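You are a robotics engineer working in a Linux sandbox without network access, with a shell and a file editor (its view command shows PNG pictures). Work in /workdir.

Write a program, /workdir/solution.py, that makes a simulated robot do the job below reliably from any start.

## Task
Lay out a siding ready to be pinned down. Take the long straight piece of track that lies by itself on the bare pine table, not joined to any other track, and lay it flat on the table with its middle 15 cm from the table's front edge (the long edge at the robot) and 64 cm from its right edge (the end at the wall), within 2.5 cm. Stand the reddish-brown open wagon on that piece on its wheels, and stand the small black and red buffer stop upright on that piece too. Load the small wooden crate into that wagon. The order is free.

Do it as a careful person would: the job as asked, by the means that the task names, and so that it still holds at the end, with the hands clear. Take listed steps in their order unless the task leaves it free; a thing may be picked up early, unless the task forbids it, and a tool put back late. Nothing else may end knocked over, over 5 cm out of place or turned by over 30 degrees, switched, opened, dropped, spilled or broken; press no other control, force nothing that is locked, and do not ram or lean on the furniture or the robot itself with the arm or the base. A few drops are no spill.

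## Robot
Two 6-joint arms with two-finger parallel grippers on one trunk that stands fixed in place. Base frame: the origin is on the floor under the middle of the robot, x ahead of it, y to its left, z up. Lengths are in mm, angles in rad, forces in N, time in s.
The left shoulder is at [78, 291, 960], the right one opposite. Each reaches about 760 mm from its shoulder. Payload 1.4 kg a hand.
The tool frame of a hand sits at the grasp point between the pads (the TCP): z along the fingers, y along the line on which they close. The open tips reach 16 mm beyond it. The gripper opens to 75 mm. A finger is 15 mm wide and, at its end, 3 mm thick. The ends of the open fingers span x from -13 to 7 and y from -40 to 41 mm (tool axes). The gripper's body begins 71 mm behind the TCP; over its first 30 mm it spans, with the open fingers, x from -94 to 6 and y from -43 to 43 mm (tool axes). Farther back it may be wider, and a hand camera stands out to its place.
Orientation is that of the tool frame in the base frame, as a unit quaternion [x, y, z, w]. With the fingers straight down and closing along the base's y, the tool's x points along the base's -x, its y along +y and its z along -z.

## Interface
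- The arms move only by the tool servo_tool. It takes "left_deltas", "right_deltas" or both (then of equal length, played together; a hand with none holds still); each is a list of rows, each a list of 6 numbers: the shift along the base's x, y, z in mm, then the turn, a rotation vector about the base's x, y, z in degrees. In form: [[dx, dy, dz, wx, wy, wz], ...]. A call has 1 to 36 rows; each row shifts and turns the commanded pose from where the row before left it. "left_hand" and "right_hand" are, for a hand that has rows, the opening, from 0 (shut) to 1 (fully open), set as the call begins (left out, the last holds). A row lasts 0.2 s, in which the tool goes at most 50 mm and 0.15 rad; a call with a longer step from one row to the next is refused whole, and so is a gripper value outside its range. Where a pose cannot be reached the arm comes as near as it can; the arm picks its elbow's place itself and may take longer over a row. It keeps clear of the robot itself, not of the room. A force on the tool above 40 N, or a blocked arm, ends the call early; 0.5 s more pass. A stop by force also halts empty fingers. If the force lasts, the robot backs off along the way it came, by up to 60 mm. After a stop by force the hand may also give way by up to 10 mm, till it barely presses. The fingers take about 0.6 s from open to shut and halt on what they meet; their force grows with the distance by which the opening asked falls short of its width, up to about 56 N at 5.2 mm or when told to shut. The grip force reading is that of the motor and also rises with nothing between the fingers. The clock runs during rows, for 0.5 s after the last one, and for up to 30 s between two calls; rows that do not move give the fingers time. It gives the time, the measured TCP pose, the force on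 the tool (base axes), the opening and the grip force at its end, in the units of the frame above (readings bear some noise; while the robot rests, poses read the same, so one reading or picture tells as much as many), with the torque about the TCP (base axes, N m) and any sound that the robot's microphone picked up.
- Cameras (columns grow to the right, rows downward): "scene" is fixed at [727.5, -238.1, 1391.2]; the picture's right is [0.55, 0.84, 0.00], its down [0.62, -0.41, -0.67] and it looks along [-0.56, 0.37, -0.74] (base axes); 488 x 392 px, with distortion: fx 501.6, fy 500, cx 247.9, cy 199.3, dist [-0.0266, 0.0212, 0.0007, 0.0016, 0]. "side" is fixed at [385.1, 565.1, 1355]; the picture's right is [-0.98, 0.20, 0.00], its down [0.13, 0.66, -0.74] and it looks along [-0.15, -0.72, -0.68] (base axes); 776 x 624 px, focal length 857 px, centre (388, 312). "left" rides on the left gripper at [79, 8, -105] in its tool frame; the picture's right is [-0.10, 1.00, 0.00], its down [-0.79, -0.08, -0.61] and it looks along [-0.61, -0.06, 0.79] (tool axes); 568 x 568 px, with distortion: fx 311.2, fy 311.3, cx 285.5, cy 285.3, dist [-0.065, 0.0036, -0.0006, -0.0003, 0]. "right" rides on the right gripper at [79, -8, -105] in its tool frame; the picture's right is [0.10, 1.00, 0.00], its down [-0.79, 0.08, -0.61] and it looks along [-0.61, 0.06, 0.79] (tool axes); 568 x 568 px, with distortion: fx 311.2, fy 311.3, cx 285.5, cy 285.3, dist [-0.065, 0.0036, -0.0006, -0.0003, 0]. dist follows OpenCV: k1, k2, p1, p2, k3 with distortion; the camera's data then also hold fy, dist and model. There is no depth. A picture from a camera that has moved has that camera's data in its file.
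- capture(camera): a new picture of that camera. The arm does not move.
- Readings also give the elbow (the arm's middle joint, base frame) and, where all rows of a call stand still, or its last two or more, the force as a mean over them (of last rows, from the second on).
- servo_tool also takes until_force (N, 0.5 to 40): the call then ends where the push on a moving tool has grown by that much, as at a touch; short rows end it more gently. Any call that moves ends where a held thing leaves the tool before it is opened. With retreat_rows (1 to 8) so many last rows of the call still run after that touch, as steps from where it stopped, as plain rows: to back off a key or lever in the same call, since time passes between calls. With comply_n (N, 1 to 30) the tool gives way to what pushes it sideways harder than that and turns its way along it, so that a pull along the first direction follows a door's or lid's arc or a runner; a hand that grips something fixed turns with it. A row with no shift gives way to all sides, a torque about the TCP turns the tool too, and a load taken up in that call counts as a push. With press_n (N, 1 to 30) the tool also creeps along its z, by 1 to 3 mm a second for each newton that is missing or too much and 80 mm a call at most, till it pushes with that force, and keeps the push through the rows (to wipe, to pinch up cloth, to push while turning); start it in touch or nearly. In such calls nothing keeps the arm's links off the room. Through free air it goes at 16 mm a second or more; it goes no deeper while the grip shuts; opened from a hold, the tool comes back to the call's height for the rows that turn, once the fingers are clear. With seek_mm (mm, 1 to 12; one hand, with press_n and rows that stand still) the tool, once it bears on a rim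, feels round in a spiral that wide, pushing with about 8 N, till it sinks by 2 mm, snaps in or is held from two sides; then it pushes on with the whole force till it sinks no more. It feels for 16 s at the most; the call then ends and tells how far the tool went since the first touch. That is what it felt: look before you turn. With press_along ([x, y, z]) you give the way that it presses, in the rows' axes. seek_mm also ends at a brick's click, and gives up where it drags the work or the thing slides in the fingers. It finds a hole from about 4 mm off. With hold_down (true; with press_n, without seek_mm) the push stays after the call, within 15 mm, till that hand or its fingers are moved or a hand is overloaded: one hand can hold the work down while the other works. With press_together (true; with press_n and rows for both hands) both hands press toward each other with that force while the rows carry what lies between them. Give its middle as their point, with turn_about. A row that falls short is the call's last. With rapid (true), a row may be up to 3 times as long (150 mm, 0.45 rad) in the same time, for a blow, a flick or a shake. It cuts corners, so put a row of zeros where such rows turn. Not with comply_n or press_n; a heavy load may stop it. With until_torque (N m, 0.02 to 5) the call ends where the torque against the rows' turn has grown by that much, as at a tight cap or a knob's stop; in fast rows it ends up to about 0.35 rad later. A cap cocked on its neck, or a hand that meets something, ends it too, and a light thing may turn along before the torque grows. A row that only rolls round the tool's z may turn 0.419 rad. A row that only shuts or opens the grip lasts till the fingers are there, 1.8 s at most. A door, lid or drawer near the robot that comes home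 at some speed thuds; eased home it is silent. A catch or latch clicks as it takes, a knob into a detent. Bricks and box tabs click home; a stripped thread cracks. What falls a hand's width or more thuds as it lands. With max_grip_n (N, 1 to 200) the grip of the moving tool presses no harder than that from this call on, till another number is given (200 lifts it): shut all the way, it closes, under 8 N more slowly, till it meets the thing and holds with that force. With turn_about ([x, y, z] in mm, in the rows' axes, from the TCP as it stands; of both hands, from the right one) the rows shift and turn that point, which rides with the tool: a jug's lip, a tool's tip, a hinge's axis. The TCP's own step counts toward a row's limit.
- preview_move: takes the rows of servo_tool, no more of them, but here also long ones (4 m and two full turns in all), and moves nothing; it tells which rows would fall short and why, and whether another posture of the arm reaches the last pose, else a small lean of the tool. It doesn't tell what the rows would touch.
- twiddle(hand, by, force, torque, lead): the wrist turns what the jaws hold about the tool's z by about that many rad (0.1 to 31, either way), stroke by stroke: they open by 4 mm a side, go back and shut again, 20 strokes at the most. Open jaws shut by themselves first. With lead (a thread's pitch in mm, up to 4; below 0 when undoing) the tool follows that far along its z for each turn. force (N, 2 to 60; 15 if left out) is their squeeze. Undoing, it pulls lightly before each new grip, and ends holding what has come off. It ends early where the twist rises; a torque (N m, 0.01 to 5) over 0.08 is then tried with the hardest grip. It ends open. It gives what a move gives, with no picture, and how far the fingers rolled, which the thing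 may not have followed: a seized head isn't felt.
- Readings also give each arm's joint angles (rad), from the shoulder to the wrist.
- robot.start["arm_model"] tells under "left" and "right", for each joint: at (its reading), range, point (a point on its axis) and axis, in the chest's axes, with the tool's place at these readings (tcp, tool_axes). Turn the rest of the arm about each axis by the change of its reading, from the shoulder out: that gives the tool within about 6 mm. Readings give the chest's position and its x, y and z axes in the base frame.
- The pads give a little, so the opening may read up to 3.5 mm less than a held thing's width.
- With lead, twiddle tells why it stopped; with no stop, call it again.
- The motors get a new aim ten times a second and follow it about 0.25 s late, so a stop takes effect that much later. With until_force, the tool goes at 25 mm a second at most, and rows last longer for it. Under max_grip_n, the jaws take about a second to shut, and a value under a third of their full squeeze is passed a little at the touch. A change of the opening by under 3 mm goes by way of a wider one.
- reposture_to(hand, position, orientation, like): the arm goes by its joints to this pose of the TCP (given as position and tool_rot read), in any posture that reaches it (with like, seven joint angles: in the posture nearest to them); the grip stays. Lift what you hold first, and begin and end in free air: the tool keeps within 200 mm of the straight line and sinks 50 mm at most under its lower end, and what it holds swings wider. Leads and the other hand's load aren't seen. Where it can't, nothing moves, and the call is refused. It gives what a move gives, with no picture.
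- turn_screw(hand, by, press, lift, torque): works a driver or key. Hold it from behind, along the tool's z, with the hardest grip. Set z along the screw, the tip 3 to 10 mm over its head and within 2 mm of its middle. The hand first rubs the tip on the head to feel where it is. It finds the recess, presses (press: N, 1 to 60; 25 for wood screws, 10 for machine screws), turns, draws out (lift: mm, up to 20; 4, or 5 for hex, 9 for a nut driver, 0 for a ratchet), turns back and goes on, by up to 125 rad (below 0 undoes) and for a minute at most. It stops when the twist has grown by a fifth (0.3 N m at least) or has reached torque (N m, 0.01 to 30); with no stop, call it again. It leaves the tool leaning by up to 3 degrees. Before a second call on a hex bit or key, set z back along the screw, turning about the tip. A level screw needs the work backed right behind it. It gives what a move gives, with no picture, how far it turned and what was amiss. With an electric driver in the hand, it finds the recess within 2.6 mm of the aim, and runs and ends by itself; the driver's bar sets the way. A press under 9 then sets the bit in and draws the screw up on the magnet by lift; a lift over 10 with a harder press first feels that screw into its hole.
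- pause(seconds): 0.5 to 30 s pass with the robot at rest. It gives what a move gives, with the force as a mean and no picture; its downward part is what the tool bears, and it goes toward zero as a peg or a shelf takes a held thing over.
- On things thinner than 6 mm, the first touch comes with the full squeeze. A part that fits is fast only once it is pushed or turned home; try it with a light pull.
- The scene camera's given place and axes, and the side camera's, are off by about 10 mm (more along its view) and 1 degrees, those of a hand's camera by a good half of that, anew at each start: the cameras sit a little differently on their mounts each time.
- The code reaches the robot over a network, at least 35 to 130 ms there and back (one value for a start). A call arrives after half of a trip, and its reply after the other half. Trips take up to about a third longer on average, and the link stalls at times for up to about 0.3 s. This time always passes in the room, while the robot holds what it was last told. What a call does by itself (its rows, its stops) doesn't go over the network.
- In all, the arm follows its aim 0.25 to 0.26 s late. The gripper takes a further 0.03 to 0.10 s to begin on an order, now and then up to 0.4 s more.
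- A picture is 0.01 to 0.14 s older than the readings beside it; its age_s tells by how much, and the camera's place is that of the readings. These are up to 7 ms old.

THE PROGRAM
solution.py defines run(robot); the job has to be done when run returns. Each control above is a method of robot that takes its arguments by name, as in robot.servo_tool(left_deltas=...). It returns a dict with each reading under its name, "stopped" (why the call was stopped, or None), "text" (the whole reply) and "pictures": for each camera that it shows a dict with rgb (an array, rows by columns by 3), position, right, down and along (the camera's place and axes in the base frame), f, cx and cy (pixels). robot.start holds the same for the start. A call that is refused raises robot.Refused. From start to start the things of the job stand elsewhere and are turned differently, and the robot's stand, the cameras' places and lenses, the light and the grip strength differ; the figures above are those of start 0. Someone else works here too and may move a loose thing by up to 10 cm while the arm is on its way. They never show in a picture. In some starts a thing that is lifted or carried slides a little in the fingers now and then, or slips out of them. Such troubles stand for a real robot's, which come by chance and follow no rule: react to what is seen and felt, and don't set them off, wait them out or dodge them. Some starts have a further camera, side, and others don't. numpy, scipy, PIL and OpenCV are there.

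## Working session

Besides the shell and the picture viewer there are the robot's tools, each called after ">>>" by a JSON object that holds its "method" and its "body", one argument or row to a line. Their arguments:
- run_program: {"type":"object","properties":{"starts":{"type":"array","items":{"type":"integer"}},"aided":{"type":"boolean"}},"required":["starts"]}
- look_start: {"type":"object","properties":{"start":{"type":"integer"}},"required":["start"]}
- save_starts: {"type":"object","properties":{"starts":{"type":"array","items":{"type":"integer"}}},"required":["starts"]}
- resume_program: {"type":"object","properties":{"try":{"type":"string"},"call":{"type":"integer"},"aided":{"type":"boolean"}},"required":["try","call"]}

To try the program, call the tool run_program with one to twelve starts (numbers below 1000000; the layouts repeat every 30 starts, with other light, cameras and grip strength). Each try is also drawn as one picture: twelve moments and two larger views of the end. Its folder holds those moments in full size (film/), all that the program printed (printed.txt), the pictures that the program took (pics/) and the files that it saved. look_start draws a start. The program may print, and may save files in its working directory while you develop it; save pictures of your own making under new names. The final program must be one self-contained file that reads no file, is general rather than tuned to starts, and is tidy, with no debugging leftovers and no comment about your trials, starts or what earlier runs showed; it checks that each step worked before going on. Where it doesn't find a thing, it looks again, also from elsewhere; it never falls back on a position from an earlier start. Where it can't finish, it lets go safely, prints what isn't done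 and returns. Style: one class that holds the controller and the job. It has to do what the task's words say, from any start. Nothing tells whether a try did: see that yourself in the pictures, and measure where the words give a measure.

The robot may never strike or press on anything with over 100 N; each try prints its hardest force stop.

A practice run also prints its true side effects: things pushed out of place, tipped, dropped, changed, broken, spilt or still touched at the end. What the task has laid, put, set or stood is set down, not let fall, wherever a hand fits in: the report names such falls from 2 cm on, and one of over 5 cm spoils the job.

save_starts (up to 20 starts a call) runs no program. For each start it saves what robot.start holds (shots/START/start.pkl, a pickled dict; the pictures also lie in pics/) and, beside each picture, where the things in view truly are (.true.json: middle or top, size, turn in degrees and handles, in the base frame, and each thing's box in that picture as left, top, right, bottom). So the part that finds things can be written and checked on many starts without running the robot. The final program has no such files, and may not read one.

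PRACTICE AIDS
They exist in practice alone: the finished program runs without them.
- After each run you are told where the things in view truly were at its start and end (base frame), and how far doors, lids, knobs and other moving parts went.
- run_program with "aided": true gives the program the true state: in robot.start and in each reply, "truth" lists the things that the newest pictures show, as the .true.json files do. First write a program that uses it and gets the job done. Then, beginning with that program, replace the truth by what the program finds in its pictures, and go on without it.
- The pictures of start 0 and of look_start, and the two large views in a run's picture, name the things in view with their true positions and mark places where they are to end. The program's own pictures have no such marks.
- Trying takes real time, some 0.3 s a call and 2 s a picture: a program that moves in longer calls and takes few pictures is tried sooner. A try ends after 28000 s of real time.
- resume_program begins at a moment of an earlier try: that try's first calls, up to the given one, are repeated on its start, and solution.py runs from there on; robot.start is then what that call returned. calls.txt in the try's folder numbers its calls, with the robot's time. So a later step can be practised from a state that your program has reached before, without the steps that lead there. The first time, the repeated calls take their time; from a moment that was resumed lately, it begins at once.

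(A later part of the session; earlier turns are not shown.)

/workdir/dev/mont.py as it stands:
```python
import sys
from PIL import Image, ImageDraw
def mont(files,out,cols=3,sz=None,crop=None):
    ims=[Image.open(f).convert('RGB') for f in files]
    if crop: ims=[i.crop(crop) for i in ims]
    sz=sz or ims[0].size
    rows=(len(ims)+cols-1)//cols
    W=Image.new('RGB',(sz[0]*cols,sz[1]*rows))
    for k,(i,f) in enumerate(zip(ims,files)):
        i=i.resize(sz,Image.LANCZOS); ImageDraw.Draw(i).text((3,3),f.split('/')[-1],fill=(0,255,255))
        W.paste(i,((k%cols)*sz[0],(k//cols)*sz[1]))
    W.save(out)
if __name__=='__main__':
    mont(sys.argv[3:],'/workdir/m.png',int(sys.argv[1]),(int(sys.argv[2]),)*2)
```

```bash
cd /workdir; cat dev/base.py dev/kin.py dev/e2c.py dev/util.py
```

```text
import numpy as np, cv2, pickle, time
from scipy.spatial.transform import Rotation as Rot

def down_rot(yaw, pitch=0.0, roll=0.0):
    """yaw: heading (deg) in which the hand camera looks; pitch>0 swings fingers toward that heading."""
    R0 = np.array([[-1., 0, 0], [0, 1, 0], [0, 0, -1]])
    return Rot.from_euler('z', yaw, degrees=True).as_matrix() @ Rot.from_euler('y', -pitch, degrees=True).as_matrix() @ Rot.from_euler('x', roll, degrees=True).as_matrix() @ R0

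class Exp:
    def __init__(s, robot):
        s.lines = []; s.r = robot; s.last = robot.start; s.log = []; s.cmd = {}
        for h in ('left', 'right'):
            s.cmd[h] = s.pose(h)
        s.log.append(('start', None, robot.start))
    def pose(s, h):
        return np.array(s.last[h + '_position'], float), Rot.from_quat(s.last[h + '_tool_rot']).as_matrix()
    def servo(s, h, rows, **kw):
        s.last = s.r.servo_tool(**{h + '_deltas': [list(map(float, r)) for r in rows]}, **kw)
        p, R = s.cmd[h]
        for r in rows:
            p = p + np.array(r[:3]); R = Rot.from_rotvec(r[3:], degrees=True).as_matrix() @ R
        s.cmd[h] = (p, R)
        s.log.append(('servo', (h, s.cmd[h], kw), s.last))
        pm, Rm = s.pose(h)
        s.lines.append(' '.join(map(str, (h, 't', s.last['clock'], 'cmd', p.round(1), 'err', (pm - p).round(1), Rot.from_matrix(Rm @ R.T).as_rotvec(degrees=True).round(1), 'F', s.last[h + '_wrist_force'], 'gap', s.last[h + '_finger_gap'], s.last[h + '_gripper_force'], s.last['stopped'], ''))))
        return s.last
    def move(s, h, p, R=None, step=30, turn=6, still=1, **kw):
        p0, R0 = s.cmd[h]
        R = R0 if R is None else R
        d = np.array(p) - p0; w = Rot.from_matrix(R @ R0.T).as_rotvec(degrees=True)
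        n = int(max(1, np.ceil(np.linalg.norm(d) / step), np.ceil(np.linalg.norm(w) / turn)))
        rows = [np.r_[d, w] / n] * n + [np.zeros(6)] * still
        for i in range(0, len(rows), 36):
            s.servo(h, rows[i:i + 36], **kw)
        return s.last
    def cap(s, c, tag=''):
        r = s.r.capture(camera=c)
        s.log.append(('cap', (c, tag), r))
        return r
    def save(s):
        pickle.dump(s.log, open('log.pkl', 'wb')); open('lines.txt', 'w').write('\n'.join(s.lines))
def rodrigues(axis, angle):
    K = np.array([[0, -axis[2], axis[1]], [axis[2], 0, -axis[0]], [-axis[1], axis[0], 0]])
    a = np.asarray(angle)[..., None, None]
    return np.eye(3) + np.sin(a) * K + (1 - np.cos(a)) * (K @ K)

class Kin:
    J = [0, 1, 3, 4, 5, 6]
    def __init__(s, start, hand):
        m = start['arm_model'][hand]; c = np.array(start['chest position'], float)
        s.q0 = np.array(m['at'])[s.J]; s.range = np.array(m['range'])[s.J]
        s.pt = np.array(m['point'])[s.J] + c
        s.ax = np.array(m['axis'])[s.J]; s.ax /= np.linalg.norm(s.ax, axis=1)[:, None]
        s.tcp = np.array(m['tcp']) + c
        s.R0 = Rot.from_matrix(np.array(m['tool_axes']).T).as_matrix()
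    def fk(s, q):
        q = np.atleast_2d(q); n = len(q)
        R = np.tile(np.eye(3), (n, 1, 1)); t = np.zeros((n, 3)); A = []; P = []
        for i in range(6):
            A.append(R @ s.ax[i]); P.append(R @ s.pt[i] + t)
            R = R @ rodrigues(s.ax[i], q[:, i] - s.q0[i]); t = P[-1] - R @ s.pt[i]
        p = R @ s.tcp + t; A = np.stack(A, 2); P = np.stack(P, 2)
        Jm = np.concatenate([np.cross(A, p[:, :, None] - P, axis=1), A], 1)
        return p, R @ s.R0, Jm
    def ik(s, p, R, q=None, it=40):
        p = np.atleast_2d(p); R = np.reshape(R, (-1, 3, 3))
        q = np.tile(s.q0 if q is None else q, (len(p), 1)); W = np.array([1, 1, 1, 200, 200, 200.])
        for _ in range(it):
            pp, RR, Jm = s.fk(q)
            e = np.c_[p - pp, Rot.from_matrix(R @ RR.transpose(0, 2, 1)).as_rotvec()] * W
            Jm = Jm * W[:, None]; Jt = Jm.transpose(0, 2, 1)
            d = np.linalg.solve(Jt @ Jm + 100 * np.eye(6), Jt @ e[..., None])[..., 0]
            d /= np.maximum(1, np.abs(d).max(1) / 0.3)[:, None]
            q = np.clip(q + d, s.range[:, 0], s.range[:, 1])
        return q, np.linalg.norm(e, axis=1)
class Exp2(Exp):
    def __init__(s, robot):
        super().__init__(robot)
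        s.K = {h: Kin(robot.start, h) for h in ('left', 'right')}
        s.q = {h: s.K[h].q0.copy() for h in s.K}
    def jmove(s, h, p, R, **kw):
        q, e = s.K[h].ik(p, R, it=60)
        if e[0] > 0.5 or q[0, 2] < 0.25: print('unreachable', h, p); return False
        q0 = s.K[h].ik(*s.cmd[h], s.q[h])[0][0]
        P, RR, _ = s.K[h].fk(q0 + np.linspace(0, 1, 30)[:, None] * (q[0] - q0))
        n = int(max(2, np.linalg.norm(np.diff(P, axis=0), axis=1).sum() / 30, np.abs(q[0] - q0).max() / 0.08))
        P, RR, _ = s.K[h].fk(q0 + np.linspace(0, 1, n + 1)[:, None] * (q[0] - q0))
        P[0], RR[0] = s.cmd[h]
        rows = np.c_[np.diff(P, axis=0), Rot.from_matrix(RR[1:] @ RR[:-1].transpose(0, 2, 1)).as_rotvec(degrees=True)]
        rows = list(rows) + [np.zeros(6)] * 2
        for i in range(0, len(rows), 36): s.servo(h, rows[i:i + 36], **kw)
        s.q[h] = q[0]
        if np.linalg.norm(s.pose(h)[0] - s.cmd[h][0]) > 15: print(s.last['text'][-400:]); s.cmd[h] = s.pose(h)
        return True
    def look(s, h, p, R, tag):
        if s.jmove(h, p, R): s.cap(h, tag); return True
    def reach(s, h, p, yaw):
        for pitch in (0, 8, 16, 24, 30):
            q, e = s.K[h].ik(p, down_rot(yaw, pitch), it=60)
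            if e[0] < 0.5 and q[0, 2] > 0.45 and abs(q[0, 5]) < 1.95: return down_rot(yaw, pitch)

import numpy as np, cv2, pickle, json, glob
from scipy.spatial.transform import Rotation as Rot
def camRT(p):
    R=np.array([p['right'],p['down'],p['along']],float).T
    U,_,V=np.linalg.svd(R)
    return U@V,np.array(p['position'],float)
def Kd(p):
    return np.array([[p['f'],0,p['cx']],[0,p.get('fy',p['f']),p['cy']],[0,0,1.]]),np.array(p.get('dist',[0]*5),float)
def proj(p,X,R=None,t=None):
    if R is None: R,t=camRT(p)
    K,d=Kd(p); Xc=(np.asarray(X,float).reshape(-1,3)-t)@R
    return cv2.projectPoints(Xc,np.zeros(3),np.zeros(3),K,d)[0].reshape(-1,2)
def boxpts(c,size,yaw,z0,z1):
    a=np.radians(yaw);u=np.array([np.cos(a),np.sin(a),0]);v=np.array([-np.sin(a),np.cos(a),0])
    return np.array([np.r_[c[:2],z]+u*i*size[0]/2+v*j*size[1]/2 for z in(z0,z1) for i,j in((-1,-1),(1,-1),(1,1),(-1,1))])
def drawbox(im,uv,col,s=1):
    E=[(0,1),(1,2),(2,3),(3,0),(4,5),(5,6),(6,7),(7,4),(0,4),(1,5),(2,6),(3,7)]
    for a,b in E: cv2.line(im,tuple(np.int32((uv[a]+.5)*s*16-8)),tuple(np.int32((uv[b]+.5)*s*16-8)),col,1,cv2.LINE_AA,4)
def save(name,rgb): cv2.imwrite(name,np.ascontiguousarray(rgb[...,::-1]))
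def tile(ims,cols):
    h=max(i.shape[0] for i in ims);w=max(i.shape[1] for i in ims)
    W=np.zeros((h*((len(ims)+cols-1)//cols),w*cols,3),np.uint8)
    for k,i in enumerate(ims):
        if i.ndim==2: i=np.dstack([i]*3)
        W[(k//cols)*h:(k//cols)*h+i.shape[0],(k%cols)*w:(k%cols)*w+i.shape[1]]=i
    return W
def loadcaps(run):
    L=pickle.load(open(f'/workdir/runs/{run}/log.pkl','rb'))
    out=[];last=L[0][2]
    for l in L:
        if l[0]=='servo': last=l[2]
        if l[0]=='cap':
            c,tag=l[1]; out.append(dict(cam=c,tag=tag,pic=l[2]['pictures'][c],truth=l[2].get('truth'),read=last))
    return L[0][2],out
RUNS=['003_start0']+['004_start%d'%i for i in (1,2,5,12,17,24,26,27)]
```

```bash
cd /workdir; cat dev/core0.py dev/loc.py dev/loc2.py
```

```text
from util import *
from types import SimpleNamespace as NS
exec(open('kin.py').read())
def rz(a): return np.array([[np.cos(a),-np.sin(a),0],[np.sin(a),np.cos(a),0],[0,0,1.]])
def box(x0,x1,y0,y1,z0,z1): return np.array([[x,y,z] for x in(x0,x1) for y in(y0,y1) for z in(z0,z1)],float)
def project(v,X):
    c=(X-v.t)@v.R; z=np.maximum(c[...,2],1.); x,y=c[...,0]/z,c[...,1]/z
    r2=np.minimum(x*x+y*y,3.); k1,k2,p1,p2,k3=v.dist; g=1+r2*(k1+r2*(k2+r2*k3)); near=r2<3
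    xd=x*g+near*(2*p1*x*y+p2*(r2+2*x*x)); yd=y*g+near*(p1*(r2+2*y*y)+2*p2*x*y)
    return np.stack([xd*v.K[0,0]+v.K[0,2],yd*v.K[1,1]+v.K[1,2]],-1)
def sample(img,uv,outside=0.):
    uv=np.clip(np.asarray(uv,np.float32),-1e4,1e4); m=uv.reshape(-1,uv.shape[-2],2) if uv.ndim>2 else uv[None]
    return cv2.remap(img,m,None,cv2.INTER_LINEAR,borderMode=cv2.BORDER_CONSTANT,borderValue=outside).reshape(uv.shape[:-1])
def mkview(pic):
    f=cv2.GaussianBlur(pic['rgb'].astype(np.float32),(0,0),.7)+5
    r=np.log(f[...,0]/f[...,1]); b=np.log(f[...,2]/f[...,1])
    y=(b<-.55)&(r>.1)&(r<.55)&(f[...,0]>60)
    r-=np.median(r[y]); b-=np.median(b[y]); lev=np.median(f[y],0)
    K,d=Kd(pic); R,t=camRT(pic)
    return NS(rgb=pic['rgb'],K=K,dist=d,R=R,t=t,R0=R,t0=t,maps=dict(red=r,grey=b,tan=b+2.5*r,dark=-f[...,0]/lev[0],seam=-np.log(f[...,1]),rail=f[...,2]/lev[0]))
THR=dict(red=.08,grey=.07,tan=.07,dark=.06,seam=.04,rail=.03)
def probe(v,X,T,kind,radius,block=None,straight=False):
    """X world points, T tangents with the inside on the left in the image"""
    uv=project(v,X); d=project(v,X+T*.01)-uv; d/=np.linalg.norm(d,axis=1)[:,None]+1e-12
    n=np.c_[d[:,1],-d[:,0]]
    ok=(((X-v.t)@v.R)[:,2]>20)&(uv>4).all(1)&(uv<np.array(v.rgb.shape[1::-1])-5).all(1)
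    idx=np.nonzero(ok)[0]
    if len(idx)<2: return None
    uv,n,d=uv[idx],n[idx],d[idx]
    o=np.arange(-radius-3,radius+3.01,.5); P=uv[:,None]+n[:,None]*o[:,None]
    f=sum(sample(v.maps[kind],P+d[:,None]*k,np.nan) for k in(-1,0,1))/3
    if kind in('seam','rail'): resp=f[:,6:-6]-(f[:,:-12]+f[:,12:])/2; st=f[:,6:-6]-np.maximum(f[:,:-12],f[:,12:])
    else: resp=st=f[:,4:-8]-f[:,8:-4]
    o=o[6:-6]; bad=np.isnan(resp)
    if block is not None: bad|=sample(block,P[:,6:-6])>0
    resp=np.where(bad,0,resp); st=np.where(bad,0,st)
    mid=np.zeros(len(idx)); wid=radius
    if straight and radius>3:
        s=np.r_[0,np.cumsum(np.linalg.norm(np.diff(uv,axis=0),axis=1))]; s/=s[-1]+1e-9
        a=np.arange(0,len(o),2); I=np.rint(a[:,None,None]*(1-s)+a[None,:,None]*s).astype(int)
        g=cv2.blur(np.clip(st/(3*THR[kind]),0,1).astype(np.float32),(3,1))
        S=g[np.arange(len(idx)),I].sum(-1); i,j=np.unravel_index(S.argmax(),S.shape); mid=o[I[i,j]]; wid=3
    k=np.clip((resp*np.exp(-.5*((o-mid[:,None])/wid)**2)*(np.abs(o-mid[:,None])<=wid)).argmax(1),1,len(o)-2); i=np.arange(len(idx))
    for _ in range(2): k=np.clip(k+(resp[i,k+1]>resp[i,k])*1-(resp[i,k-1]>resp[i,k])*1,1,len(o)-2)
    l,c,r=resp[i,k-1],resp[i,k],resp[i,k+1]
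    good=(st[i,k]>THR[kind])&(c>=l)&(c>=r)&~bad[i,k-1]&~bad[i,k+1]
    off=o[k]+.25*(r-l)/np.maximum(2*c-l-r,1e-6)
    return NS(idx=idx[good],uv=(uv+n*off[:,None])[good],n=n[good],tried=int((~bad[:,len(o)//2]).sum()),st=c[good])
def hull_samples(v,V,R,t,step=3.):
    uv=project(v,V@R.T+t); h=cv2.convexHull(uv.astype(np.float32),clockwise=False,returnPoints=False)[:,0]
    A,B,F=[],[],[]
    for a,b in zip(h,np.roll(h,-1)):
        L=np.linalg.norm(uv[a]-uv[b])
        if L<5 or L>1500: continue
        for s in np.linspace(2/L,1-2/L,max(2,int(L/step))): A.append(a);B.append(b);F.append(s)
    return np.array(A,int),np.array(B,int),np.array(F)[:,None]
def gn(fun,x,prior,its=3,scale=.7):
    for _ in range(its):
        r=fun(x); p=prior(x); J=[];Jp=[]
        for i in range(len(x)):
            y=x.copy(); y[i]+=1e-4; J.append((fun(y)-r)/1e-4); Jp.append((prior(y)-p)/1e-4)
        J=np.array(J).T;Jp=np.array(Jp).T; w=1/(1+(r/scale)**2)/2.**2
        x=x-np.linalg.solve(J.T@(J*w[:,None])+Jp.T@Jp,J.T@(w*r)+Jp.T@p)
    return x
MOUNT={'left':([-28.45,-31.35,91.75],[79.26,7.75,-104.35]),'right':([-30.57,-27.71,81.08],[79.25,-7.81,-104.86])}
def drawpts(im,uv,col,s=1):
    for p in uv: cv2.circle(im,tuple(np.int32((p+.5)*s*16-8)),10,col,-1,cv2.LINE_AA,4)
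TIP=np.array([[4.7,-.2,15.8],[5.1,2.3,15.8],[-6.5,-.15,16.2],[-6.5,1.6,16],[5,7,-9.9],[5.2,0,-10.3],[-27.2,.35,-6.3]])
ROOT=np.array([[5,7,-9.9],[5,0,-10],[-27,0,-6],[5.5,25,-47],[5.5,25,-62],[5.5,0,-62],[-66,0,-40]])
def gmask(v,Rm,tm,gap,grow=4):
    w=NS(K=v.K,dist=v.dist,R=Rm,t=tm); m=np.zeros(v.rgb.shape[:2],np.uint8)
    for s in(-1,1):
        for V in(TIP,ROOT): cv2.fillConvexPoly(m,cv2.convexHull(np.int32(np.rint(project(w,(V+[0,gap/2,0])*[1,s,1])))),1)
    e=project(w,np.array([[7,y,-57] for y in np.linspace(-90,90,13)]))
    cv2.fillPoly(m,[np.int32(np.r_[e,[[e[-1,0],999],[e[0,0],999]]])],1)
    return cv2.dilate(m,cv2.getStructuringElement(cv2.MORPH_ELLIPSE,(2*grow+1,)*2))
def calib_mount(h,vs):
    R0=Rot.from_rotvec(MOUNT[h][0],degrees=True).as_matrix(); t0=np.array(MOUNT[h][1]); m=np.zeros(6)
    def cam(v,m): return NS(K=v.K,dist=v.dist,rgb=v.rgb,maps=v.maps,R=Rot.from_rotvec(m[3:],degrees=True).as_matrix()@R0,t=t0+m[:3])
    def outline(w,g,s):
        W=(TIP+[0,g/2,0])*[1,s,1]; A,B,F=hull_samples(w,W,np.eye(3),0,2); k=(A<4)|(B<4); A,B,F=A[k],B[k],F[k]
        return np.r_[W[A]*(1-F)+W[B]*F,[(W[0]+W[1])/2]*4],np.r_[W[B]-W[A],[(W[1]-W[0])*s]*4]
    dk=sum(np.clip(v.maps['dark'],-.6,0) for v,g in vs)/len(vs); w=cam(vs[0][0],m); g=vs[0][1]
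    X,T=[np.concatenate(a) for a in zip(*[outline(w,g,s) for s in(-1,1)])]
    uv=project(w,X); d=project(w,X+.01*T)-uv; n=np.c_[d[:,1],-d[:,0]]/np.linalg.norm(d,axis=1)[:,None]
    G=np.mgrid[-12:12.1:1,-12:12.1:1,-12:12.1:1].reshape(3,-1).T; P=project(w,X[None]-G[:,None])
    sc=np.clip(sample(dk,P-n*2)-sample(dk,P+n*2),-.1,.25).mean(1)-2e-5*(G**2).sum(1); m[:3]=G[sc.argmax()]
    for rad in(4,2,2):
        E=[]
        for v,g in vs:
            for s in(-1,1):
                X,T=outline(cam(v,m),g,s); e=probe(cam(v,m),X,T,'dark',rad)
                if e: E.append((X[e.idx],e.uv,e.n))
        X,uv,n=[np.concatenate(a) for a in zip(*E)]
        m=gn(lambda m:((project(cam(v,m),X)-uv)*n).sum(1),m,lambda m:m/np.array([4,4,4,.35,.35,.35]),3)
    w=cam(v,m); return w.R,w.t,m
from core0 import *
import sys
U=np.array([1,-1,0])/2**.5; N=np.array([1,1,0])/2**.5; Z=np.array([0,0,1.])
def lines(v,G,O,trk):
    """O: table origin (front edge at goal u). yields name, X, T, kind"""
    u=np.r_[-700:640:4.][:,None]; cam=(v.t-O)@N
    if cam>3: yield 'front',O+u*U,U,'grey'
    yield 'seam',O+u*U+G['s']*N,U,'seam'
    u=np.r_[-700:G['xb']-5:4.][:,None]; yield 'board',O+u*U+G['b']*N+G['zb']*Z,-U,'grey'
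    n=np.r_[G['b']+5:600:4.][:,None]; yield 'bend',O+G['xb']*U+n*N+G['zb']*Z,-N,'grey'
    n=np.r_[5:400:4.][:,None]; yield 'end',O+G['xr']*U+n*N,N,'grey'
    u=np.r_[-160:160:3.][:,None]
    for s in(-1,1): yield 'rail%d'%s,trk+u*U+s*G['g']*N+G['zr']*Z,U,'rail'
G0=dict(s=167,b=280,zb=10,xb=190,xr=640,g=8.85,zr=4.)
def setup(run):
    st,C=loadcaps(run); t=[t for t in st['truth'] if t['name'][:4]=='long' and t['centre'][2]<755][0]
    trk=np.r_[t['centre'][:2],750.]; O=trk+30*U-70*N; V=[]
    for h in('left','right'):
        cs=[c for c in C if c['cam']==h]
        if not cs: continue
        K=Kin(st,h); vs=[(mkview(c['pic']),c['read'][h+'_finger_gap']) for c in cs]
        Rm,tm,m=calib_mount(h,[x for x in vs if x[1]>74][-5:])
        R0=Rot.from_rotvec(MOUNT[h][0],degrees=True).as_matrix()
        for c,(v,g) in zip(cs,vs):
            Rt=v.R@R0.T; q,_=K.ik(v.t-Rt@MOUNT[h][1],Rt,np.array(c['read'][h+'_joint angles'])[K.J],5)
            v.q=q[0]; v.kin=K; v.Rm,v.tm=Rm,tm; v.h=h; v.tag=c['tag']; v.block=gmask(v,Rm,tm,g); v.dq=np.zeros(6); v.O=O; v.trk=trk; v.truth=c['truth']; v.run=run; v.gap=g
            for t in c['truth']:
                if t['name'][:4]=='long' and t['centre'][2]<755: v.trk=np.r_[t['centre'][:2],750.]
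            V.append(v)
    return V
def pose(v,dq):
    p,R,_=v.kin.fk(v.q+dq); v.R=R[0]@v.Rm; v.t=p[0]+R[0]@v.tm
def measure(v,G,rad,use=None):
    E={}
    for nm,X,T,kind in lines(v,G,v.O,v.trk):
        if use and nm not in use: continue
        uv=project(v,X); k=np.r_[0,np.cumsum(np.linalg.norm(np.diff(uv,axis=0),axis=1))]//3; keep=np.nonzero(np.r_[True,np.diff(k)>0])[0]
        e=probe(v,X[keep],np.tile(T,(len(keep),1)),kind,rad,v.block.astype(np.float32),True)
        if e and len(e.idx)>max(8,.3*e.tried): e.idx=keep[e.idx]; E[nm]=e
    return E
def resid(v,G,E):
    o=[np.zeros(0)]
    for nm,X,T,kind in lines(v,G,v.O,v.trk):
        if nm in E: e=E[nm]; o.append(((project(v,X[np.minimum(e.idx,len(X)-1)])-e.uv)*e.n).sum(1))
    return np.concatenate(o)
def draw(v,G,E=None):
    im=v.rgb.copy(); im[v.block>0]//=2
    for nm,X,T,kind in lines(v,G,v.O,v.trk):
        X=X[((X-v.t)@v.R)[:,2]>30]; cv2.polylines(im,[np.int32(np.clip(project(v,X),-2e3,2e3)*16)],False,(0,255,255),1,cv2.LINE_AA,4)
    for e in (E or {}).values(): drawpts(im,e.uv,(255,0,255))
    return im[:420]
if __name__=='__main__':
    V=setup(sys.argv[1]); ims=[]
    for v in V[:12]:
        pose(v,v.dq); E=measure(v,G0,40,('front','seam','board','bend','end')); ims.append(draw(v,G0,E))
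    save('../m.png',cv2.resize(tile(ims,4),None,fx=.8,fy=.8,interpolation=cv2.INTER_AREA))
from loc import *
np.set_printoptions(suppress=True,linewidth=200)
G=dict(G0); G.update(s=160,b=270,xb=170)
ALL=[]
def fitv(v,G,rads,mean,sig,use=None):
    for rad in rads:
        pose(v,v.dq); v.E=measure(v,G,rad,use if rad>8 else None)
        def f(x): pose(v,x); return resid(v,G,v.E)
        v.dq=gn(f,v.dq,lambda x:(x-mean)/sig,3,max(.5,rad/5)); pose(v,v.dq)
for run in RUNS: ALL+=setup(run)
L=('front','seam','board')
for v in ALL: fitv(v,G,(40,15,6,3),0,.03,L)
keys=['s','b','xb','xr','g','zr']
for it in range(6):
    for run in RUNS:
        for h in('left','right'):
            vs=[v for v in ALL if v.run==run and v.h==h]
            if not vs: continue
            mean=np.median([v.dq for v in vs],0)
            for v in vs:
                if it<3: v.dq=mean.copy(); fitv(v,G,(20,6,3),mean,.02,L)
                else: fitv(v,G,(3,),mean,.02)
                v.mean=mean
    for v in ALL:
        v.E.pop('bend',0); v.E.pop('end',0)
    # Schur step on the table's dimensions
    ks=['s','b','g','zr','front']; H=np.eye(5)*1e-3; gr=np.zeros(5)
    for v in ALL:
        O=v.O.copy()
        def f(x):
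            pose(v,x[:6]); g=dict(G); v.O=O+x[10]*N
            for k,d in zip(ks[:4],x[6:]): g[k]+=d
            r=resid(v,g,v.E); v.O=O; return r
        x=np.r_[v.dq,np.zeros(5)]; r=f(x); J=np.array([(f(x+1e-4*e)-r)/1e-4 for e in np.eye(11)]).T; w=1/(1+(r/.5)**2)/4; pose(v,v.dq)
        A=J.T@(J*w[:,None]); b=J.T@(w*r); A[:6,:6]+=np.eye(6)/.02**2; b[:6]+=(v.dq-v.mean)/.02**2
        S=A[6:,:6]@np.linalg.inv(A[:6,:6]); H+=A[6:,6:]-S@A[:6,6:]; gr+=b[6:]-S@b[:6]
    H[4,4]+=1e6
    d=-np.linalg.solve(H,gr)
    for k,dd in zip(ks[:4],d): G[k]+=dd
    print({k:round(float(x),2) for k,x in G.items()},np.sqrt(np.diag(np.linalg.inv(H))).round(2))
for v in ALL:
    if v.run in RUNS[:1]+RUNS[3:5]: r=resid(v,G,v.E); print(v.run[4:],v.h[0],v.tag[:5].ljust(5),v.q.round(2),np.degrees(v.dq).round(1),''.join(k[0] for k in v.E),np.median(abs(r)).round(2))
vs=[v for v in ALL if v.run==RUNS[4]]
save('../m.png',cv2.resize(tile([draw(v,G,v.E) for v in vs[:12]],4),None,fx=.8,fy=.8,interpolation=cv2.INTER_AREA))
pickle.dump((G,[(v.run,v.h,v.q,v.dq,list(v.E)) for v in ALL]),open('loc.pkl','wb'))
```

```bash
cd /workdir; python3 dev/mont.py 2 560 start0/pics/000_scene.png start0/pics/000_side.png start0/pics/000_left.png start0/pics/000_right.png; ls runs/003_start0 runs/003_start0/pics runs/005_start0/pics; cat dev/e2.py dev/e3.py; cat shots/0/pics/000_scene.true.json | head -c 3000
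```

```text
runs/003_start0:
calls.txt
film
film.png
log.pkl
pics
printed.txt
solution.py

runs/003_start0/pics:
000_left.json
000_left.png
000_right.json
000_right.png
000_scene.json
000_scene.png
000_side.json
000_side.png
004_right.json
004_right.png
007_right.json
007_right.png
011_left.json
011_left.png
013_left.json
013_left.png
015_left.json
015_left.png
040_left.json
040_left.png
043_left.json
043_left.png
046_left.json
046_left.png
049_left.json
049_left.png
054_left.json
054_left.png
057_left.json
057_left.png
060_left.json
060_left.png
062_left.json
062_left.png
063_scene.json
063_scene.png
064_side.json
064_side.png

runs/005_start0/pics:
000_left.json
000_left.png
000_right.json
000_right.png
000_scene.json
000_scene.png
000_side.json
000_side.png
005_left.json
005_left.png
007_left.json
007_left.png
010_left.json
010_left.png
011_side.json
011_side.png
013_left.json
013_left.png
018_right.json
018_right.png
021_right.json
021_right.png
023_right.json
023_right.png
024_scene.json
024_scene.png
025_side.json
025_side.png
033_left.json
033_left.png
035_left.json
035_left.png
037_left.json
037_left.png
038_side.json
038_side.png
041_left.json
041_left.png
043_left.json
043_left.png
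044_side.json
044_side.png
048_right.json
048_right.png
class Exp2(Exp):
    def __init__(s, robot):
        super().__init__(robot)
        s.K = {h: Kin(robot.start, h) for h in ('left', 'right')}
        s.q = {h: s.K[h].q0.copy() for h in s.K}
    def jmove(s, h, p, R, **kw):
        q, e = s.K[h].ik(p, R, it=60)
        if e[0] > 0.5 or q[0, 2] < 0.25: print('unreachable', h, p); return False
        q0 = s.K[h].ik(*s.cmd[h], s.q[h])[0][0]
        P, RR, _ = s.K[h].fk(q0 + np.linspace(0, 1, 30)[:, None] * (q[0] - q0))
        n = int(max(2, np.linalg.norm(np.diff(P, axis=0), axis=1).sum() / 30, np.abs(q[0] - q0).max() / 0.08))
        P, RR, _ = s.K[h].fk(q0 + np.linspace(0, 1, n + 1)[:, None] * (q[0] - q0))
        P[0], RR[0] = s.cmd[h]
        rows = np.c_[np.diff(P, axis=0), Rot.from_matrix(RR[1:] @ RR[:-1].transpose(0, 2, 1)).as_rotvec(degrees=True)]
        rows = list(rows) + [np.zeros(6)] * 2
        for i in range(0, len(rows), 36): s.servo(h, rows[i:i + 36], **kw)
        s.q[h] = q[0]
        if np.linalg.norm(s.pose(h)[0] - s.cmd[h][0]) > 15: print(s.last['text'][-400:]); s.cmd[h] = s.pose(h)
        return True
    def look(s, h, p, R, tag):
        if s.jmove(h, p, R): s.cap(h, tag); return True
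    def reach(s, h, p, yaw):
        for pitch in (0, 8, 16, 24, 30):
            q, e = s.K[h].ik(p, down_rot(yaw, pitch), it=60)
            if e[0] < 0.5 and q[0, 2] > 0.45 and abs(q[0, 5]) < 1.95: return down_rot(yaw, pitch)

def run(robot):
    e = Exp2(robot)
    T = {}
    for t in robot.start['truth']:
        if 'foot_top_z' in t and t['foot_top_z'][0] < 757: T[t['name']] = t
    rng = np.random.default_rng(int(robot.start['left_position'][0] * 10))
    park = {'left': ([230, 430, 1000], down_rot(20)), 'right': ([230, -430, 1000], down_rot(-20))}
    try:
        e.jmove('left', *park['left'])
        e.look('right', [380, -260, 990], down_rot(-20), 'corner')
        e.look('right', [420, -200, 980], down_rot(-35, 10), 'corner')
        e.look('right', [400, -280, 960], down_rot(30), 'corner')
        for h in ('right', 'left'):
            if h == 'right': e.look('right', [380, -60, 970], down_rot(45), 'over')
            else: e.look('left', [400, 60, 950], down_rot(-40, 5), 'over')
            for n in ('long straight track', 'open wagon', 'buffer stop', 'model crate'):
                t = T[n]
                for k in rng.permutation(4):
                    if n[0] == 'l' and k % 2: continue
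                    p = np.r_[t['centre'][:2], rng.uniform(815, 835) if n[0] == 'o' else rng.uniform(808, 830)]
                    R = e.reach(h, p, t['yaw'] + 90 * k)
                    if R is not None and e.reach(h, p + [0, 0, 50], t['yaw'] + 90 * k) is not None:
                        e.jmove(h, p + [0, 0, 50], e.reach(h, p + [0, 0, 50], t['yaw'] + 90 * k))
                        e.look(h, p, R, n)
                        e.move(h, e.cmd[h][0] + [-10, 0, 40])
                        break
            e.jmove(h, [330, 100 if h == 'left' else -100, 950], down_rot(-35 if h == 'left' else 35))
            e.jmove(h, *park[h])
        e.cap('scene')
    finally:
        e.save()
def run(robot):
    e = Exp2(robot)
    try:
        e.jmove('right', [300, -300, 950], down_rot(30))
        e.jmove('left', [420, 113, 850], down_rot(-38))
        e.move('left', [420, 113, 790]); e.cap('left')
        e.move('left', [418, 113, 762], step=10); e.cap('left')
        e.servo('left', [[0]*6]*6, left_hand=0, max_grip_n=15); e.cap('left'); e.cap('side')
        e.move('left', [420, 113, 850]); e.cap('left')
        e.jmove('left', [380, 30, 900], down_rot(-45, 30))
        e.jmove('left', [400, -40, 920], down_rot(-50, 75))
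        for p, R in (([420, -110, 930], down_rot(50, 20)), ([470, -80, 880], down_rot(110, 30)), ([400, -130, 900], down_rot(60, 45))):
            e.look('right', p, R, 'w')
        e.cap('scene'); e.cap('side')
        e.jmove('right', [300, -300, 950], down_rot(30))
        e.jmove('left', [380, 150, 1000], down_rot(-20, 30))
        for R in (down_rot(0, 20, 70), down_rot(0, 50, 70), down_rot(0, 90, 60)):
            if e.jmove('left', [335, 330, 1130], R): e.cap('side')
        e.jmove('left', [380, 150, 1000], down_rot(-20, 30))
        e.jmove('left', [339, 28, 850], down_rot(-45))
        e.move('left', [339, 28, 790]); e.cap('left')
        e.move('left', [339, 28, 770], step=5); e.cap('left')
        e.move('left', [339, 28, 758], step=3); e.cap('left'); e.cap('side')
        e.servo('left', [[0]*6]*4, left_hand=0.7); e.cap('left')
        e.move('left', [339, 28, 850]); e.cap('left'); e.cap('side')
        e.jmove('left', [300, 300, 950], down_rot(0))
        e.look('right', [300, -20, 800], down_rot(45, 28), 'low')
    finally:
        e.save()
{"time_s": 0.0, "things": [{"name": "long straight track", "centre": [339.0, 28.0, 752.0], "size": [345.0, 30.0, 5.0], "yaw": -45.0, "tilt": 0, "foot_top_z": [750.0, 755.0], "box": [216, 186, 276, 367]}, {"name": "open wagon", "centre": [420.0, 113.0, 766.0], "size": [82.0, 33.0, 24.0], "yaw": 142.0, "tilt": 0, "foot_top_z": [754.0, 778.0], "box": [314, 246, 338, 295]}, {"name": "buffer stop", "centre": [363.0, 188.0, 759.0], "size": [28.0, 30.0, 17.0], "yaw": -77.0, "tilt": 0, "foot_top_z": [750.0, 767.0], "box": [327, 216, 351, 240]}, {"name": "model crate", "centre": [463.0, -34.0, 758.0], "size": [18.0, 18.0, 16.0], "yaw": 149.0, "tilt": 0, "foot_top_z": [750.0, 766.0], "box": [255, 334, 269, 351]}, {"name": "brown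 wagon bed", "top": [420.0, 113.0, 767.0], "size": [64.0, 26.0], "yaw": 142.0}, {"name": "curved track", "centre": [450.0, 341.0, 762.0], "size": [350.0, 63.0, 5.0], "yaw": -22.0, "tilt": 0, "foot_top_z": [760.0, 765.0], "box": [402, 153, 499, 310]}, {"name": "long straight track", "centre": [185.0, 539.0, 762.0], "size": [345.0, 30.0, 5.0], "yaw": -45.0, "tilt": 0, "foot_top_z": [760.0, 765.0], "box": [401, 64, 418, 157]}]}
```

View /workdir/m.png

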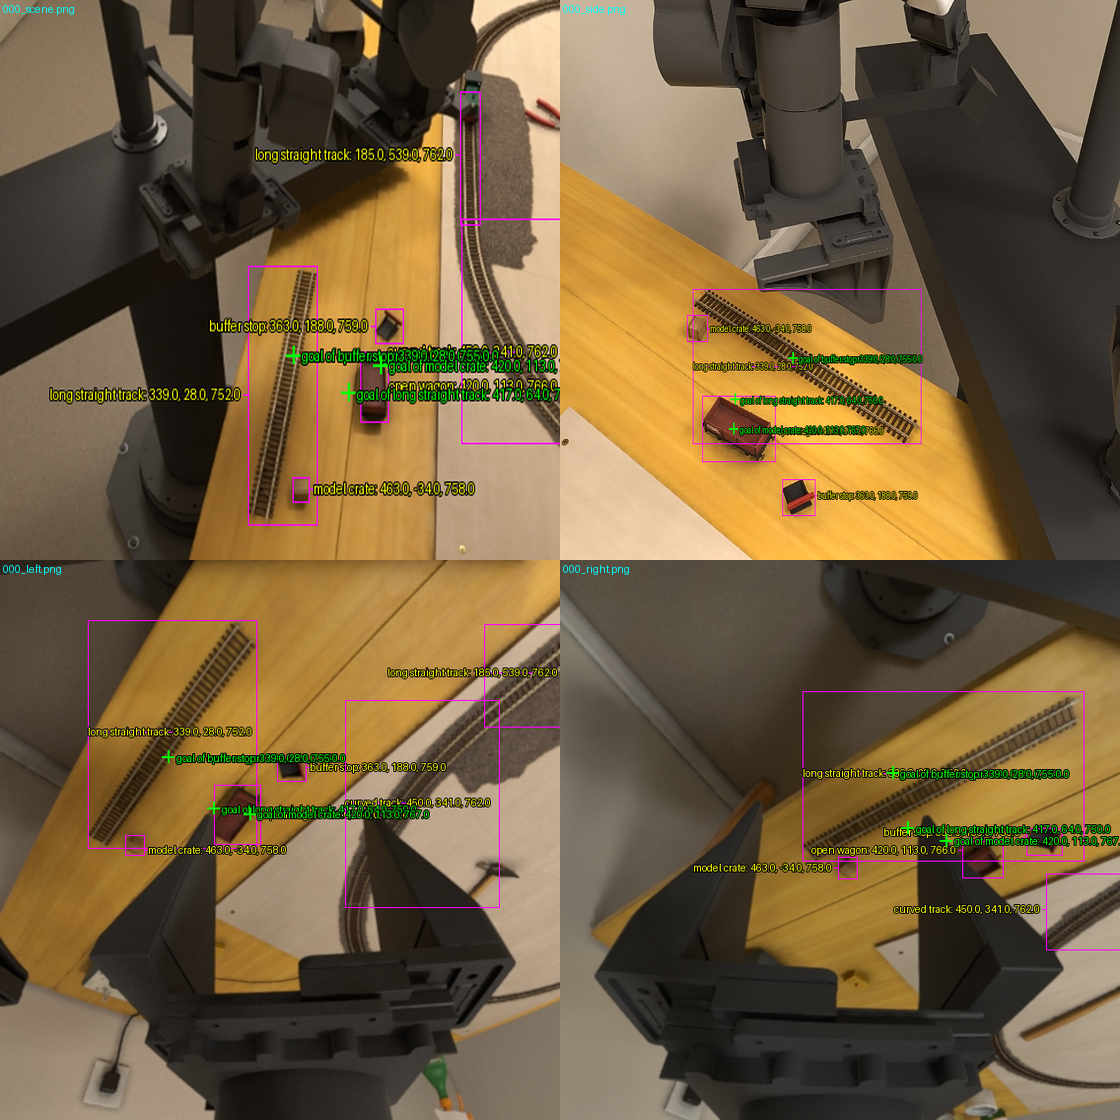

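```bash
cd /workdir; P=runs/005_start0/pics; python3 dev/mont.py 3 568 $P/005_left.png $P/007_left.png $P/010_left.png $P/013_left.png $P/033_left.png $P/035_left.png $P/037_left.png $P/043_left.png $P/048_right.png
```

```text
(no output)
```

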